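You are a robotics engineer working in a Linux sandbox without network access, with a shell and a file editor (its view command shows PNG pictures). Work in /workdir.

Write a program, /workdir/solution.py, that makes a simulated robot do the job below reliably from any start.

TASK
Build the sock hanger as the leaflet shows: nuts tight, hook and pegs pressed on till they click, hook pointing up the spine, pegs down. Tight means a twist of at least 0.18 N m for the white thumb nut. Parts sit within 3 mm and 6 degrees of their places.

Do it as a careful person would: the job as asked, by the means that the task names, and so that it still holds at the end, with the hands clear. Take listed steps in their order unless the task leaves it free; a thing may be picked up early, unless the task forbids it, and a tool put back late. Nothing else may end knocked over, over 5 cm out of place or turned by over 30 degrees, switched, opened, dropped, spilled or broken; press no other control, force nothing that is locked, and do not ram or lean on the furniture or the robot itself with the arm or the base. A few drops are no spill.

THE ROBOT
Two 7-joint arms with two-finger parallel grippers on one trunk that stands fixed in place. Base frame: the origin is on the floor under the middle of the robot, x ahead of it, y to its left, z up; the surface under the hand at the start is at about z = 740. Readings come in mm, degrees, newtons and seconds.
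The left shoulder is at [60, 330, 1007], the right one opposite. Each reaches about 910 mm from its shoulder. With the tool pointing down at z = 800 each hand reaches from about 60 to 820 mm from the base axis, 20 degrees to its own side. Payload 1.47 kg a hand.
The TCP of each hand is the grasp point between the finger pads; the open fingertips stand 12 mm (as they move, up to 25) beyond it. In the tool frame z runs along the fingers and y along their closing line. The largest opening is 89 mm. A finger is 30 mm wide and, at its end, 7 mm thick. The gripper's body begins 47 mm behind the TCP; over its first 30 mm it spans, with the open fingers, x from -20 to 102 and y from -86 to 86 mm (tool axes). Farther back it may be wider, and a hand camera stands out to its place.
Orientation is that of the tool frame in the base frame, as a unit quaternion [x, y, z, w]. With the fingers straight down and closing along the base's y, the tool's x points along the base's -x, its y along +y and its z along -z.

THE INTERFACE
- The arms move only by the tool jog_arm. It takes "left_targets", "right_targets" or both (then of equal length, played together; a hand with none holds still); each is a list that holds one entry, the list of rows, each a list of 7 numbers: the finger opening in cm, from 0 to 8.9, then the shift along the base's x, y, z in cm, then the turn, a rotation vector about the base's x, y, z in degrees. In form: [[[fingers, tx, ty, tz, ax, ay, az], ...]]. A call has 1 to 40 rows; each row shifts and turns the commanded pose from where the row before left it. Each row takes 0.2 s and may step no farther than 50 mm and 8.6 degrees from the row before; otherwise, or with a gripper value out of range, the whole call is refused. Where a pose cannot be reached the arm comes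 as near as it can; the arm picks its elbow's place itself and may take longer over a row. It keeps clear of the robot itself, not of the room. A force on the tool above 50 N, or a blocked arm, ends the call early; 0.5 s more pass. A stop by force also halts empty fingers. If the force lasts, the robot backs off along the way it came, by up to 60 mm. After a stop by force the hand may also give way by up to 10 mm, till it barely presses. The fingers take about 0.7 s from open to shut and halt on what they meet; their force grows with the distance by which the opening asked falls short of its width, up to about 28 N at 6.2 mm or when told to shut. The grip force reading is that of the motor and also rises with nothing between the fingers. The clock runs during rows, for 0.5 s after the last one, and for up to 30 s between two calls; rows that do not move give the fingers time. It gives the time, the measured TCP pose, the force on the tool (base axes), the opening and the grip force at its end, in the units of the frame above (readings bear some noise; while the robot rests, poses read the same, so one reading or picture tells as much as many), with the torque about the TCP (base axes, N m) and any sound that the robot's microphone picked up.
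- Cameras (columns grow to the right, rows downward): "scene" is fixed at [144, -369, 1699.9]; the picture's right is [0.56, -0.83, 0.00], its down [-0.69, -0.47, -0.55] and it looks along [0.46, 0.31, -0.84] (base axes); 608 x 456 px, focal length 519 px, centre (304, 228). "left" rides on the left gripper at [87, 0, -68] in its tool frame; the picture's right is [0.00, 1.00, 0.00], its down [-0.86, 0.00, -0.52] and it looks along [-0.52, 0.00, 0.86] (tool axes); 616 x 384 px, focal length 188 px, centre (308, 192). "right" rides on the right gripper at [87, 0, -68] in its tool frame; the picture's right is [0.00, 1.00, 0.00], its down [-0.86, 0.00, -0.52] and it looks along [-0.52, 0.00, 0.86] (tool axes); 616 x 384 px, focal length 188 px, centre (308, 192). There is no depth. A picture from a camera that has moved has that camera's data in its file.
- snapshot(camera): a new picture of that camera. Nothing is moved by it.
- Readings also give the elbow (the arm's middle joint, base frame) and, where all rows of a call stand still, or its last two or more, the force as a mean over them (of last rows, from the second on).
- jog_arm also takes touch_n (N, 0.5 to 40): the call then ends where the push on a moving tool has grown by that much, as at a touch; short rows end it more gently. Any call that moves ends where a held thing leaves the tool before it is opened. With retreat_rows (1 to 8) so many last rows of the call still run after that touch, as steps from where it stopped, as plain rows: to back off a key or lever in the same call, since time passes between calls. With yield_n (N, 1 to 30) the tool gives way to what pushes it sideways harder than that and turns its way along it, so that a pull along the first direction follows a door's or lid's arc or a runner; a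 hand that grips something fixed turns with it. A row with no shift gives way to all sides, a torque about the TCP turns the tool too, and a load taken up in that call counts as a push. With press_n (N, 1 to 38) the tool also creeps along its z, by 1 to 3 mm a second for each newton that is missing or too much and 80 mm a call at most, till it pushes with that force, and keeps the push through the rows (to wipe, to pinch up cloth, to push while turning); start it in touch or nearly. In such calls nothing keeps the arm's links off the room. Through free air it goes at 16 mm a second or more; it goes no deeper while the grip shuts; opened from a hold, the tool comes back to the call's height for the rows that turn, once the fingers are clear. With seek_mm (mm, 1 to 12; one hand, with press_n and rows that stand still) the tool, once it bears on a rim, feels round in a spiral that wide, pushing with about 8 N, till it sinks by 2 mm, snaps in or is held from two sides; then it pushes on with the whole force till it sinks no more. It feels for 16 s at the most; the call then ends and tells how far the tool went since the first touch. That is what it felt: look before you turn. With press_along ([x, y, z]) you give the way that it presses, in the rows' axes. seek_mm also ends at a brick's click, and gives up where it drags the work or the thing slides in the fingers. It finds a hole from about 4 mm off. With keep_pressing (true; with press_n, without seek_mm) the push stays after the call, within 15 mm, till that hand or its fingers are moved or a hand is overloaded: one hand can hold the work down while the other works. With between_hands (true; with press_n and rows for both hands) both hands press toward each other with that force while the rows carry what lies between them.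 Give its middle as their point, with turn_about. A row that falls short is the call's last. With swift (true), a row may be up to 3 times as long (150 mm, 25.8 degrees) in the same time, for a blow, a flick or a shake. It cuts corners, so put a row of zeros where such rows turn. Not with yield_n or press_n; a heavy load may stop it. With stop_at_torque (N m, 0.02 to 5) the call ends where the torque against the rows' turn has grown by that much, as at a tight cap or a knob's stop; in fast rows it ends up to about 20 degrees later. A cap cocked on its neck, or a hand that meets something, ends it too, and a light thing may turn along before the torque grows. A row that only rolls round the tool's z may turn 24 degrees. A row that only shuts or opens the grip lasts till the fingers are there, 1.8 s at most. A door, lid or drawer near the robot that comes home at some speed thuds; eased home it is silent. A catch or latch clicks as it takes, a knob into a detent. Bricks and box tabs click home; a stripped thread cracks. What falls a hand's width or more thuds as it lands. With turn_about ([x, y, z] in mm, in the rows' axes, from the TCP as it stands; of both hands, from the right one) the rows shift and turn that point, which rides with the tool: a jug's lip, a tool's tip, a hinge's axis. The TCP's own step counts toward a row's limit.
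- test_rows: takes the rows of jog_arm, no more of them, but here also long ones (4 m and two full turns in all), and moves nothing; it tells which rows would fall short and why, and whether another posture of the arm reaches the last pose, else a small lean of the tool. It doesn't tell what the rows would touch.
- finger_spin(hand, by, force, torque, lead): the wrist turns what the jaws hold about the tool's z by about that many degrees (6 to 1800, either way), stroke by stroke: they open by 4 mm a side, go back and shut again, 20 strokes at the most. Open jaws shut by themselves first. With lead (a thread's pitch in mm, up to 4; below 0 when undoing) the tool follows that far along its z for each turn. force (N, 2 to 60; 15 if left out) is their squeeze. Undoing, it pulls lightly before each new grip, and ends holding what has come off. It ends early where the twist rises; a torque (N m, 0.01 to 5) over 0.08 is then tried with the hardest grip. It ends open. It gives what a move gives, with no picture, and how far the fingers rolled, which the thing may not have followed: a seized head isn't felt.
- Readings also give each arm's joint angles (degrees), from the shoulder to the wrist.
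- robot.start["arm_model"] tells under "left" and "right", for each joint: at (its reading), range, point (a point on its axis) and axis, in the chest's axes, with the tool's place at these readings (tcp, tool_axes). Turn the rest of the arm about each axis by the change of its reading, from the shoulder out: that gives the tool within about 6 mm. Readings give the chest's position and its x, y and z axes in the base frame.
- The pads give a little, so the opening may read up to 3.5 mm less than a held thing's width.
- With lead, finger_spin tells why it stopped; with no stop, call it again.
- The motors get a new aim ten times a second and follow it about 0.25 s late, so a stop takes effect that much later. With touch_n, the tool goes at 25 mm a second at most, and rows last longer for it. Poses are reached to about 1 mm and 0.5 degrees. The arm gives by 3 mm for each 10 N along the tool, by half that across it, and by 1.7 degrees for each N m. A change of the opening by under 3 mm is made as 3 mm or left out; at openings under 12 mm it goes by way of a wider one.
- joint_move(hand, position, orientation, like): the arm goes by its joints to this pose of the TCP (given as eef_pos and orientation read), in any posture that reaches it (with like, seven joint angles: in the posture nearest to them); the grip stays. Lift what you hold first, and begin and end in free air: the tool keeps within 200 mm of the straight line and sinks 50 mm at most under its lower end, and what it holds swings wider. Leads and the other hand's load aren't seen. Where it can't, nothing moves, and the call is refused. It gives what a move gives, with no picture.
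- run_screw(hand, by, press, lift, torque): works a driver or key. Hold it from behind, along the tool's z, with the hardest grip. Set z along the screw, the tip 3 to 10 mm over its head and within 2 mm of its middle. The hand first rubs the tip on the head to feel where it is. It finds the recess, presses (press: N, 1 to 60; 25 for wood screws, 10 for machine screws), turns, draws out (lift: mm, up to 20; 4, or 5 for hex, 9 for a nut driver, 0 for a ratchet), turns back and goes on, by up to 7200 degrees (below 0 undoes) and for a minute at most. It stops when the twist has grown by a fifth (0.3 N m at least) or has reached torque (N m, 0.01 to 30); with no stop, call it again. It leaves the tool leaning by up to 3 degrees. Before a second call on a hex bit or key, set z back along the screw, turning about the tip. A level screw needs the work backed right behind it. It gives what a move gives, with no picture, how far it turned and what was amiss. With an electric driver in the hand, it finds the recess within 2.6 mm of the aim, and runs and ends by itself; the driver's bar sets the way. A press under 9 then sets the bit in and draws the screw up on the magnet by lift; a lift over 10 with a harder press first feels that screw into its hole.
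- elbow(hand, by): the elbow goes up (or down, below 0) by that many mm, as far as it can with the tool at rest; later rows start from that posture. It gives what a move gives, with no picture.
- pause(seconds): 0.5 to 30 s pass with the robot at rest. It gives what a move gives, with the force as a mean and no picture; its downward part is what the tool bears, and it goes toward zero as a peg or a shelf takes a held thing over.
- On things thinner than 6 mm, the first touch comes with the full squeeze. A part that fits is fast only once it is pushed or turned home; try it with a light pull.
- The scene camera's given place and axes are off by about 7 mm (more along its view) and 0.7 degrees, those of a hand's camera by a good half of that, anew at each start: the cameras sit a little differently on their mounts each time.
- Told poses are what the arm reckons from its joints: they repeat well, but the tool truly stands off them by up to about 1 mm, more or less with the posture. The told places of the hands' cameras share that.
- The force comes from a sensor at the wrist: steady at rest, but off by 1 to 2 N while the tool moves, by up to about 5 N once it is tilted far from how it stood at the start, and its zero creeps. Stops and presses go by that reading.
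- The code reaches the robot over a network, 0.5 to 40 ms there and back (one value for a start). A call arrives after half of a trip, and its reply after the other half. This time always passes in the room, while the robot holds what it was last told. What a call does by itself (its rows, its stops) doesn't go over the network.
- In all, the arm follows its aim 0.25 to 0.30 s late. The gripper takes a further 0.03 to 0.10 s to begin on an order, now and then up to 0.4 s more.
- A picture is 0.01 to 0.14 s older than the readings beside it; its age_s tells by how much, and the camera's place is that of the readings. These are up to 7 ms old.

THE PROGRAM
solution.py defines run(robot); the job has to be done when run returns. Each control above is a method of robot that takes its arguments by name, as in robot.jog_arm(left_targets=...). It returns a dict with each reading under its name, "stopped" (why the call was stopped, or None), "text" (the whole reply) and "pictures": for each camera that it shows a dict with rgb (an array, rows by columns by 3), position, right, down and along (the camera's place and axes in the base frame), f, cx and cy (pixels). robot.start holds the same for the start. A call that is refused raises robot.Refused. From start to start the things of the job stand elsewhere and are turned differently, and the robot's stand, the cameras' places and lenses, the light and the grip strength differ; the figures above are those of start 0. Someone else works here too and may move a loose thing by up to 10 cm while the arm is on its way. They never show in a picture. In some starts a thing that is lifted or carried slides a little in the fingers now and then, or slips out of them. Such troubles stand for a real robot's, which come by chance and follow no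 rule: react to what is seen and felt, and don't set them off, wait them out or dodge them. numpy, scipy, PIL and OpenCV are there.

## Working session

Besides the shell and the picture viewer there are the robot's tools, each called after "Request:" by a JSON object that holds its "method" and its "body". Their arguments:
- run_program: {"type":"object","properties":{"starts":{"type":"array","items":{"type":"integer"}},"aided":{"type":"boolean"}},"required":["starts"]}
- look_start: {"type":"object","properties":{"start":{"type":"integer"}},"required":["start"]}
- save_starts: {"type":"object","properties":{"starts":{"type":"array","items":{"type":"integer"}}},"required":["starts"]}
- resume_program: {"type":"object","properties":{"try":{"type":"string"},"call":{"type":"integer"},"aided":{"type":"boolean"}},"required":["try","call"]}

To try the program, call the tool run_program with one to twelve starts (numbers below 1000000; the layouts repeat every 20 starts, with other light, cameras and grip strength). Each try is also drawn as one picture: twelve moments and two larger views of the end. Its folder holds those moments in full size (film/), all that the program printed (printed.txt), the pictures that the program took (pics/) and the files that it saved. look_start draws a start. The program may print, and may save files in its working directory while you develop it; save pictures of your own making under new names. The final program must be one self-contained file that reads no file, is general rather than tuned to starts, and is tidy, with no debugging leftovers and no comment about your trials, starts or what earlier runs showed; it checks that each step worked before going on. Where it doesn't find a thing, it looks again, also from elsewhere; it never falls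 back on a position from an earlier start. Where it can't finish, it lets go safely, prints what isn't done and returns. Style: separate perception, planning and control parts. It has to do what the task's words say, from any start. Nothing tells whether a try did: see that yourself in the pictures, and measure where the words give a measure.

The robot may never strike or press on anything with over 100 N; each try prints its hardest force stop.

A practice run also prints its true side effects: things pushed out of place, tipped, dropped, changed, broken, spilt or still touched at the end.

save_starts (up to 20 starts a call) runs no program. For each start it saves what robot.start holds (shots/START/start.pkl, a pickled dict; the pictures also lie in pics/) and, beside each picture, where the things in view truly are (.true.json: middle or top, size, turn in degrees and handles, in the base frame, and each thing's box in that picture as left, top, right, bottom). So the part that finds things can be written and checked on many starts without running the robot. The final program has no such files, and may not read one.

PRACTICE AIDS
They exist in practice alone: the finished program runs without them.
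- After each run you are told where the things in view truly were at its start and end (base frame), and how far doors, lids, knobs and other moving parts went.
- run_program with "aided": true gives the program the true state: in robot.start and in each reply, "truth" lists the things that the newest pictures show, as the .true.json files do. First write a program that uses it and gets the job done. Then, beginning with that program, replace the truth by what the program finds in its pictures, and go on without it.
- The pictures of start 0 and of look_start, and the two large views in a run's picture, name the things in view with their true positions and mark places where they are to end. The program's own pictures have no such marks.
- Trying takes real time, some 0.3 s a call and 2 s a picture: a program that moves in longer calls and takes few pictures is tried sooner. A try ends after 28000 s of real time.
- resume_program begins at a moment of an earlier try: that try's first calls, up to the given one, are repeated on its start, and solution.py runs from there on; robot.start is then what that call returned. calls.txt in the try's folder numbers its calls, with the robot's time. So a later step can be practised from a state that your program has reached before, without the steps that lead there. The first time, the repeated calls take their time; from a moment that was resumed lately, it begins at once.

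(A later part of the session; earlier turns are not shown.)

View /workdir/v/b.png

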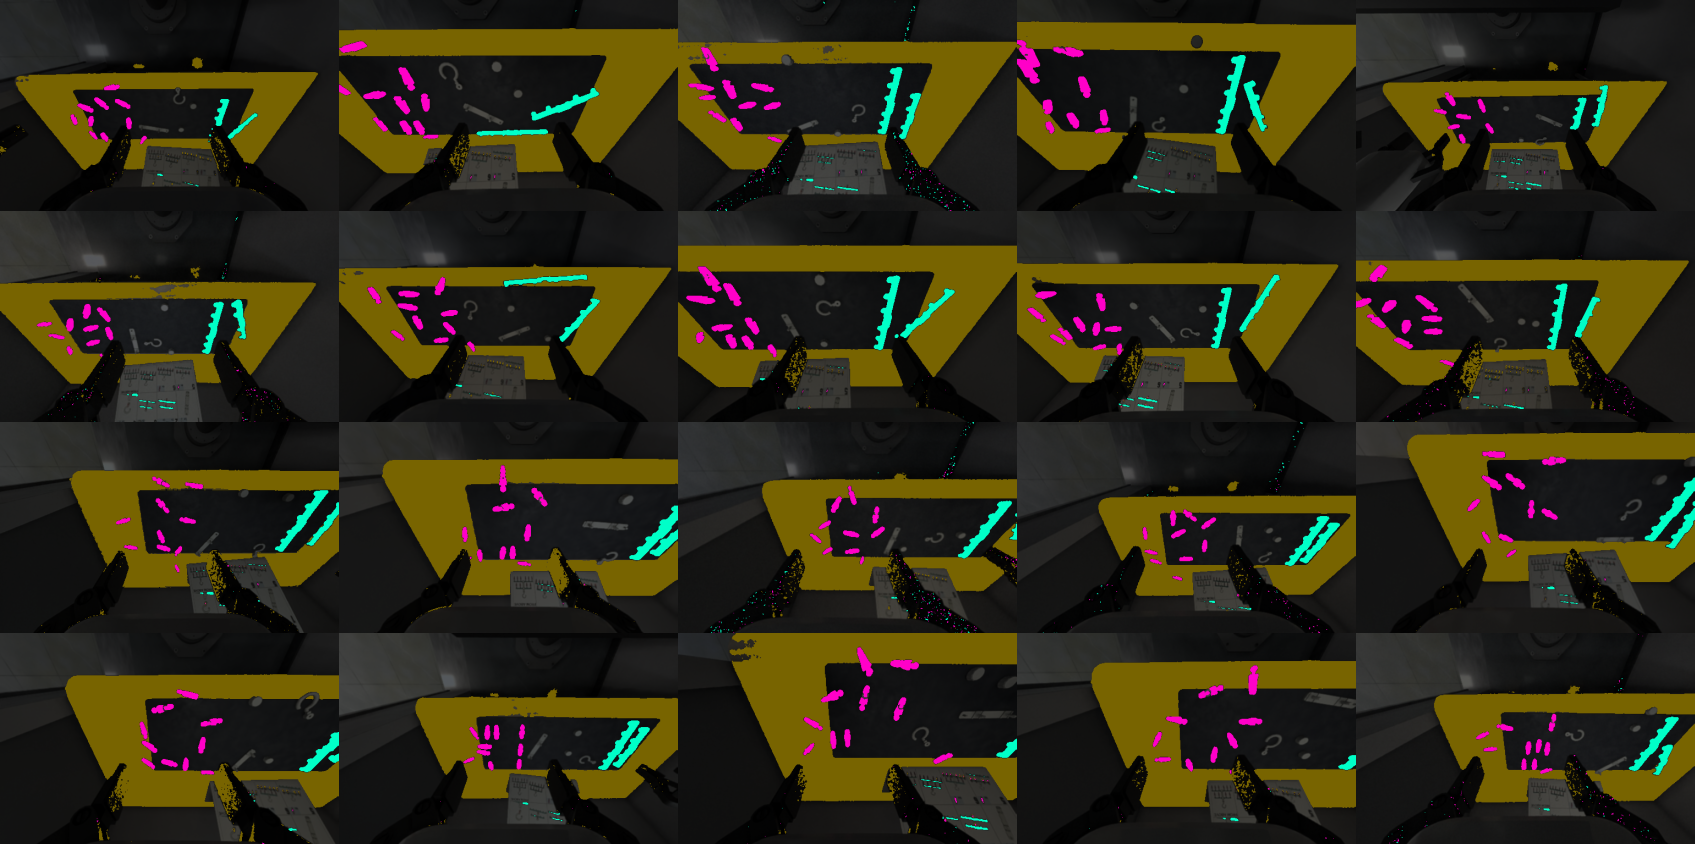

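```bash
cd /workdir; ls; ls src v runs | head -80; cat src/00_head.py src/10_robot.py
```

```text
base.py
dimfit.py
exp.py
fit0.pkl
last.sh
mont.py
pics
rect.py
runs
shots
solution.py
src
start0
t1.py
t2.py
t3.py
v
vis.py
xlib.py
runs:
002_start0
003_start0
004_start0
005_start0
006_start0
007_start0
008_start0
009_start0
010_start0
011_start0
012_start0
013_start0
014_start1
014_start11
014_start13
014_start6

src:
00_head.py
10_robot.py
20_parts.py
50_control.py

v:
a.png
all0.png
all1.png
b.png
c.png
o_bar.png
o_hook.png
o_nut.png
o_peg.png
o_spine.png
"""Builds the sock hanger of the leaflet: spine, two bars, two nuts, hook, ten pegs.

Lengths are in mm, angles in degrees, poses are 4x4 matrices in the base frame.
The file runs from geometry and part models over perception, planning and control to the job itself.
"""
from collections import namedtuple
from dataclasses import dataclass
from itertools import product

import cv2
import numpy as np
from scipy.optimize import linprog
from scipy.spatial import ConvexHull, cKDTree
from scipy.spatial.transform import Rotation


# ======================================================================================================
# Geometry
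# ======================================================================================================

UP = np.array([0.0, 0.0, 1.0])


def pose_of(position, rotation=np.eye(3)):
    pose = np.eye(4)
    pose[:3, :3], pose[:3, 3] = rotation, position
    return pose


def shifted(x=0.0, y=0.0, z=0.0):
    return pose_of((x, y, z))


def turned(axis, angle):
    return pose_of((0, 0, 0), Rotation.from_euler(axis, angle, degrees=True).as_matrix())


def level(x, y, z, yaw):
    return shifted(x, y, z) @ turned('z', yaw)


def twisted(twist):
    return pose_of(twist[:3], Rotation.from_rotvec(twist[3:]).as_matrix())


def nudged(pose, step):
    """The pose shifted and turned about its own origin, both in base axes."""
    return pose_of(pose[:3, 3] + step[:3], Rotation.from_rotvec(step[3:]).as_matrix() @ pose[:3, :3])


def inverse(pose):
    return pose_of(-pose[:3, :3].T @ pose[:3, 3], pose[:3, :3].T)


def apply(pose, points):
    return np.asarray(points, float) @ pose[:3, :3].T + pose[:3, 3]


def bearing(vector):
    return float(np.degrees(np.arctan2(vector[1], vector[0])))


def direction(angle):
    return np.array([np.cos(np.radians(angle)), np.sin(np.radians(angle)), 0.0])


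def wrapped(angle):
    return (angle + 180) % 360 - 180


def yaw_of(pose):
    return bearing(pose[:3, 1]) - 90


def tilt_of(pose):
    return float(np.degrees(np.arccos(np.clip(pose[2, 2], -1, 1))))


def gap(a, b):
    """The distance of two points as seen from above."""
    return float(np.hypot(a[0] - b[0], a[1] - b[1]))


# ======================================================================================================
# The robot's build
# ======================================================================================================

SIDE = {'left': 1, 'right': -1}
SHOULDER = {name: np.array([60.0, 330.0 * side, 1007.0]) for name, side in SIDE.items()}
ARM_SPAN = 649.0                # shoulder to wrist, stretched
WRIST_BEHIND, WRIST_ASIDE = 247.0, 76.0
CAMERA_AT = np.array([87.0, 0.0, -68.0])
FINGER_HALF_WIDTH, FINGER_THICKNESS = 15.0, 7.0
TABLE_Z = 740.0


def fingertip(opening):
    """How far the fingertips stand beyond the TCP; they swing on an arc."""
    return float(np.sqrt(54.7 ** 2 - (opening / 2 - 9) ** 2) - 29.4)


def gripper_boxes(opening):
    """Rows of (low corner, high corner) in the tool frame: fingers, knuckles, body, camera."""
    half, tip = opening / 2, fingertip(opening)
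    boxes = []
    for y0, y1, z0, z1 in ((0, FINGER_THICKNESS, -40, 0), (0, 13, -50, -18), (0, 40, -75, -40)):
        for side in (-1, 1):
            ys = sorted((side * (half + y0), side * (half + y1)))
            boxes.append(((-FINGER_HALF_WIDTH, ys[0], tip + z0), (FINGER_HALF_WIDTH, ys[1], tip + z1)))
    boxes += [((-20, -65, -80), (20, 65, -47)), ((-45, -65, -300), (45, 65, -80)), ((20, -30, -105), (104, 30, -47))]
    return np.array(boxes, float)


class Stance(namedtuple('Stance', 'position facing pitch')):
    """A tool pose whose closing line is level.

    The camera stands out in the direction `facing`; `pitch` swings the fingers from straight down toward it.
    """

    @property
    def pose(self):
        return shifted(*self.position) @ turned('z', self.facing) @ turned('x', 180) @ turned('y', self.pitch)

    @classmethod
    def placing(cls, tool_point, at, facing, pitch=0.0):
        """The stance in which a point of the tool frame comes to lie at `at`."""
        return cls(np.asarray(at, float) - apply(cls((0, 0, 0), facing, pitch).pose, tool_point), facing, pitch)

    @classmethod
    def near(cls, pose):
        facing = bearing(pose[:3, 1]) + 90
        return cls(pose[:3, 3].copy(), facing, bearing((-pose[2, 2], pose[:3, 2] @ direction(facing))))

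    def moved(self, step):
        return self._replace(position=self.position + np.asarray(step, float))

    def raised(self, height):
        return self.moved(UP * height)


def heading(hand, position):
    return bearing(position - SHOULDER[hand])


def reach_to_spare(hand, stance):
    pose = stance.pose
    arm = SHOULDER[hand] - apply(pose, (0, 0, -WRIST_BEHIND))
    along = arm @ pose[:3, 2]
    aside = np.linalg.norm(arm - along * pose[:3, 2]) - WRIST_ASIDE
    return ARM_SPAN - np.hypot(along, aside)


def wrist_roll(hand, stance):
    """About how far the last joint is from the middle of its range, counterclockwise from above."""
    return wrapped(stance.facing - heading(hand, stance.position))
```

```bash
cd /workdir; cat src/20_parts.py src/50_control.py
```

```text
# ======================================================================================================
# The kit: every part is a union of convex solids, in its own frame with z = 0 where it lies flat
# ======================================================================================================

BOARD_THICKNESS = 10.0
STUD_Y = {'short': 27.0, 'long': -63.0}
HOOK_PIN_Y = 68.5
PIN_X = {'short': (48.0, 104.3), 'long': (36.0, 85.0, 134.0)}
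PIN_Y = -15.0
BAR_HALF_LENGTH = {'short': 114.0, 'long': 144.0}
HUB_HEIGHT, BEAM_HEIGHT = 14.0, 11.8

Solid = namedtuple('Solid', 'corners is_hole', defaults=[False])


def arc(x, y, radius, start=0.0, end=360.0, count=16):
    angles = np.radians(np.linspace(start, end, count, endpoint=end - start < 360))
    return np.c_[x + radius * np.cos(angles), y + radius * np.sin(angles)]


def rounded(x0, x1, y0, y1, r, count=5):
    return np.vstack([arc(x1 - r, y1 - r, r, 0, 90, count), arc(x0 + r, y1 - r, r, 90, 180, count),
                      arc(x0 + r, y0 + r, r, 180, 270, count), arc(x1 - r, y0 + r, r, 270, 360, count)])


def prism(outline, z0, z1):
    return Solid(np.vstack([np.c_[outline, np.full(len(outline), z)] for z in (z0, z1)]))


def block(x0, x1, y0, y1, z0, z1):
    return prism([(x0, y0), (x1, y0), (x1, y1), (x0, y1)], z0, z1)


def lathe(x, y, profile, count=16):
    """A round solid from (radius, z) pairs."""
    grown = 1 + 3.3 / count ** 2
    return Solid(np.vstack([np.c_[arc(x, y, r * grown, count=count), np.full(count, z)] for r, z in profile]))


def bore(x, y, radius, z0, z1):
    """The dark mouths of a hole."""
    return [lathe(x, y, [(radius, low), (radius, high)])._replace(is_hole=True)
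            for low, high in ((z0 - 0.02, z0 + 0.5), (z1 - 0.5, z1 + 0.02))]


def tube(path, z, radius):
    steps = np.diff(path, axis=0)
    steps /= np.linalg.norm(steps, axis=1)[:, None]
    ways = np.vstack([steps[:1], steps[:-1] + steps[1:], steps[-1:]])
    ways /= np.linalg.norm(ways, axis=1)[:, None]
    out, high = arc(0, 0, radius, count=12).T
    rings = [np.c_[p[0] - out * way[1], p[1] + out * way[0], z + high] for p, way in zip(path, ways)]
    return [Solid(np.vstack(rings[i:i + 2])) for i in range(len(steps))]


def spine_solids():
    solids = [prism(rounded(-11, 11, -78, 78, 6), 0, 4), lathe(0, HOOK_PIN_Y, [(2.7, 2), (2.7, 15.7), (1.9, 16.7)], 12)]
    for y in STUD_Y.values():
        solids += [block(-11, 11, y + side * 9.3, y + side * 12.6, 2, 7.3) for side in (-1, 1)]
        solids.append(lathe(0, y, [(4, 2), (4, 25.4), (2.4, 27)]))
    return solids


def bar_solids(kind):
    solids = [block(-22, 22, -9, 9, 5, HUB_HEIGHT), *bore(0, 0, 4.3, 5, HUB_HEIGHT)]
    section = rounded(-6, 6, 0, BEAM_HEIGHT, 1.5, 2)
    tab = np.vstack([[(-6, -4), (6, -4)], arc(-1, -16, 5, 180, 270, 4), arc(1, -16, 5, 270, 360, 4)])
    for side in (-1, 1):
        solids.append(block(side * 11.5, side * 22, -9, 9, 0, 6))
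        solids.append(Solid(np.vstack([np.c_[np.full(len(section), side * x), section]
                                       for x in (20, BAR_HALF_LENGTH[kind])])))
        for x in side * np.array(PIN_X[kind]):
            solids += [prism(tab + (x, 0), 0, 2.3), lathe(x, PIN_Y, [(2.35, 2), (2.35, 11.2)], 12)]
    return solids


def peg_solids():
    solids = [lathe(0, 0, [(6.3, 2.4), (6.3, 11.2)]), *bore(0, 0, 2.4, 2.4, 11.2), block(-2.3, 2.3, -26.4, -5, 4.5, 9.2)]
    handle = np.array([(6.4, -11.8), (9.7, -11.8), (6.1, -37.6), (3.35, -30.8)])
    jaw = np.array([(3.35, -30.8), (6.1, -37.6), (5.9, -47.4), (3.3, -58), (-0.1, -58), (-0.1, -36.4)])
    return solids + [prism(outline * (side, 1), 0, 11) for outline in (handle, jaw) for side in (-1, 1)]


def hook_solids():
    path = np.vstack([[(0, 15)], arc(0, 47.7, 23, -89.5, 204.5, 13)])
    return [lathe(0, 0, [(9.05, 5.8), (9.05, 16)], 20), *bore(0, 0, 3.05, 5.8, 16),
            block(-4.55, 4.55, 7, 15.9, 6.5, 12.7), *tube(path, 4.8, 4.66)]


def nut_solids():
    return [lathe(0, 0, [(13.6, 0), (13.6, 16.3), (12, 18)], 24), bore(0, 0, 4.2, 0, 18)[0]]


class Shape:
    """A part's model: what hides what, where its edges show, and points on it for tests of clearance."""

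    def __init__(self, colour, solids, weight_at):
        self.colour, self.weight_at = colour, np.array(weight_at, float)
        self.bodies = [solid.corners for solid in solids if not solid.is_hole]
        planes, self.first_plane, shade, samples = [], [], [], []
        for solid in solids:
            hull = ConvexHull(solid.corners)
            faces = hull.equations[np.unique(hull.equations.round(3), axis=0, return_index=True)[1]]
            self.first_plane.append(len(planes))
            planes += list(faces)
            shade += [0.0 if solid.is_hole else 1.0] * len(faces)
            samples += self._edge_samples(hull)
        self.planes, self.shade = np.array(planes, np.float32), np.array(shade)
        self.owner = np.searchsorted(self.first_plane, np.arange(len(planes)), 'right') - 1
        self.points, self.tangent, self.normal_a, self.normal_b, self.length = map(np.array, zip(*samples))
        self.sharp = (self.normal_a * self.normal_b).sum(1) < 0.75
        self.cloud = self.points[np.unique((self.points / 3).round(), axis=0, return_index=True)[1]]
        corners = np.vstack(self.bodies)
        self.hull = corners[ConvexHull(corners).vertices]
        self.middle = (corners.min(0) + corners.max(0)) / 2
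        self.radius = np.linalg.norm(self.hull - self.middle, axis=1).max()

    @staticmethod
    def _edge_samples(hull, spacing=1.5):
        samples, normals = [], hull.equations[:, :3]
        for face, (corners, neighbours) in enumerate(zip(hull.simplices, hull.neighbors)):
            for opposite, other in enumerate(neighbours):
                if other > face and normals[face] @ normals[other] < 0.9995:
                    a, b = hull.points[np.delete(corners, opposite)]
                    length = np.linalg.norm(b - a)
                    count = max(1, round(length / spacing))
                    samples += [(a + (b - a) * (i + 0.5) / count, (b - a) / length, normals[face], normals[other],
                                 length / count) for i in range(count)]
        return samples

    def cast(self, eye, rays):
        """For each ray the distance to the first hit and the plane that it hits."""
        slope = rays.astype(np.float32) @ self.planes[:, :3].T
        slope[slope == 0] = 1e-9
        depth = -(self.planes[:, :3] @ eye.astype(np.float32) + self.planes[:, 3]) / slope
        enters = np.where(slope < 0, depth, -np.inf)
        near = np.maximum.reduceat(enters, self.first_plane, axis=1)
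        far = np.minimum.reduceat(np.where(slope > 0, depth, np.inf), self.first_plane, axis=1)
        near[(near > far) | (near < 0)] = np.inf
        return near.min(1), np.where(self.owner == near.argmin(1)[:, None], enters, -np.inf).argmax(1)

    def edges(self, eye, up):
        """The edge samples that show: index, way to the darker or outer side, whether outline, seen length."""
        ray = self.points - eye
        distance = np.linalg.norm(ray, axis=1)
        ray /= distance[:, None]
        front_a, front_b = (ray * self.normal_a).sum(1) < 0, (ray * self.normal_b).sum(1) < 0
        side = np.cross(ray, self.tangent)
        size = np.linalg.norm(side, axis=1)
        index = np.flatnonzero(((front_a != front_b) | (front_a & self.sharp)) & (size > 0.3))
        ray, distance, size, side = ray[index], distance[index], size[index], side[index] / size[index, None]
        aside = side * (0.25 / distance)[:, None]
        depth, plane = self.cast(eye, np.vstack([ray + aside, ray - aside]))
        tone = self.shade[plane] * (0.4 + 0.6 * np.clip(self.planes[plane, :3] @ up, 0, 1))
        tone = np.where(np.isfinite(depth), tone, -1).reshape(2, -1)
        behind = depth.reshape(2, -1).min(0) - distance
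        shows = (behind > -2.6) & (behind < 3) & (np.abs(tone[0] - tone[1]) > 0.3)
        side *= np.sign(tone[1] - tone[0])[:, None]
        return index[shows], side[shows], tone.min(0)[shows] < 0, (self.length[index] * size)[shows]


SHAPES = {
    'spine': Shape('white', spine_solids(), (0, -3, 4)),
    'hook': Shape('white', hook_solids(), (2, 36, 6)),
    'nut': Shape('white', nut_solids(), (0, 0, 9)),
    'long': Shape('teal', bar_solids('long'), (0, -1, 6)),
    'short': Shape('teal', bar_solids('short'), (0, -1, 6)),
    'peg': Shape('pink', peg_solids(), (0, -29, 6)),
}


@dataclass(eq=False)
class Part:
    kind: str
    pose: np.ndarray
    blur: float = 0.0           # mm per pixel of the picture that it was found in

    @property
    def shape(self):
        return SHAPES[self.kind]

    @property
    def middle(self):
        return apply(self.pose, self.shape.middle)

    @property
    def cloud(self):
        return apply(self.pose, self.shape.cloud)


# ======================================================================================================
# Control
# ======================================================================================================

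class Hand:
    """One arm. Rows are steps from the commanded pose, which the robot doesn't tell; `aim` follows it."""

    def __init__(self, robot, name):
        self.robot, self.name, self.reading = robot, name, robot.start
        model = robot.start['arm_model'][name]
        self.roll_sign = -np.sign(np.dot(model['axis'][6], np.array(model['tool_axes'])[2]))
        self.aim = self.pose
        self.opening = min(self.width, 89.0)
        self.mount = np.zeros(6)
        self.heard = []

    def read(self, quantity):
        return self.reading[f'{self.name}_{quantity}']

    @property
    def pose(self):
        return pose_of(self.read('eef_pos'), Rotation.from_quat(self.read('orientation')).as_matrix())

    @property
    def stance(self):
        return Stance.near(self.aim)

    @property
    def width(self):
        return self.read('gripper_width')

    @property
    def push(self):
        return self.read('ft_force')[2]

    @property
    def roll(self):
        return self.roll_sign * self.read('joint angles')[6]

    def call(self, control, **arguments):
        self.reading = getattr(self.robot, control)(**arguments)
        self.heard.append(str(self.reading.get('heard') or ''))
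        return self.reading['stopped']

    def row(self, shift=(0, 0, 0), turn=(0, 0, 0), opening=None):
        if opening is not None:
            self.opening = opening
        return [float(value) for value in (self.opening / 10, *np.divide(shift, 10), *turn)]

    def jog(self, rows, **options):
        """Plays the rows and returns why they were stopped, or None."""
        for first in range(0, len(rows), 40):
            batch = rows[first:first + 40]
            if stopped := self.call('jog_arm', **{f'{self.name}_targets': [batch]}, **options):
                self.aim = self.pose
                return stopped
            for row in batch:
                self.aim = nudged(self.aim, np.r_[np.multiply(row[1:4], 10), np.radians(row[4:])])
        return None

    def rows_through(self, stances, step=45.0):
        """Straight rows through the stances, rolling the way round that the last joint allows."""
        rows, pose, roll = [], self.aim, self.roll
        for goal in stances:
            start = Stance.near(pose)
            swing = heading(self.name, goal.position) - heading(self.name, start.position)
            turn = wrapped(goal.facing - start.facing)
            turn = min((turn - 360, turn, turn + 360), key=lambda angle: abs(roll + angle - swing))
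            roll += turn - swing
            shift, lean = goal.position - start.position, goal.pitch - start.pitch
            count = int(np.ceil(max(np.linalg.norm(shift) / step, np.hypot(turn, lean) / 8, 1)))
            for share in np.arange(1, count + 1) / count:
                ahead = Stance(start.position + share * shift, start.facing + share * turn,
                               start.pitch + share * lean).pose
                spin = Rotation.from_matrix(ahead[:3, :3] @ pose[:3, :3].T).as_rotvec(degrees=True)
                rows.append(self.row(ahead[:3, 3] - pose[:3, 3], spin))
                pose = ahead
        return rows

    def miss(self):
        error = inverse(self.aim) @ self.pose
        return np.linalg.norm(error[:3, 3]), np.degrees(Rotation.from_matrix(error[:3, :3]).magnitude())

    def move(self, *stances, opening=None, within=3.0):
        """Goes through free air and tells whether the last stance was reached."""
        if opening is not None:
            self.opening = opening
        if self.jog(self.rows_through(stances) + [self.row()]):
            return False
        for _ in range(2):
            off, askew = self.miss()
            if off <= within and askew <= 1.5:
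                return True
            self.aim = self.pose
            if self.jog(self.rows_through(stances[-1:]) + [self.row()]):
                return False
        off, askew = self.miss()
        return off <= 4 and askew <= 2
```

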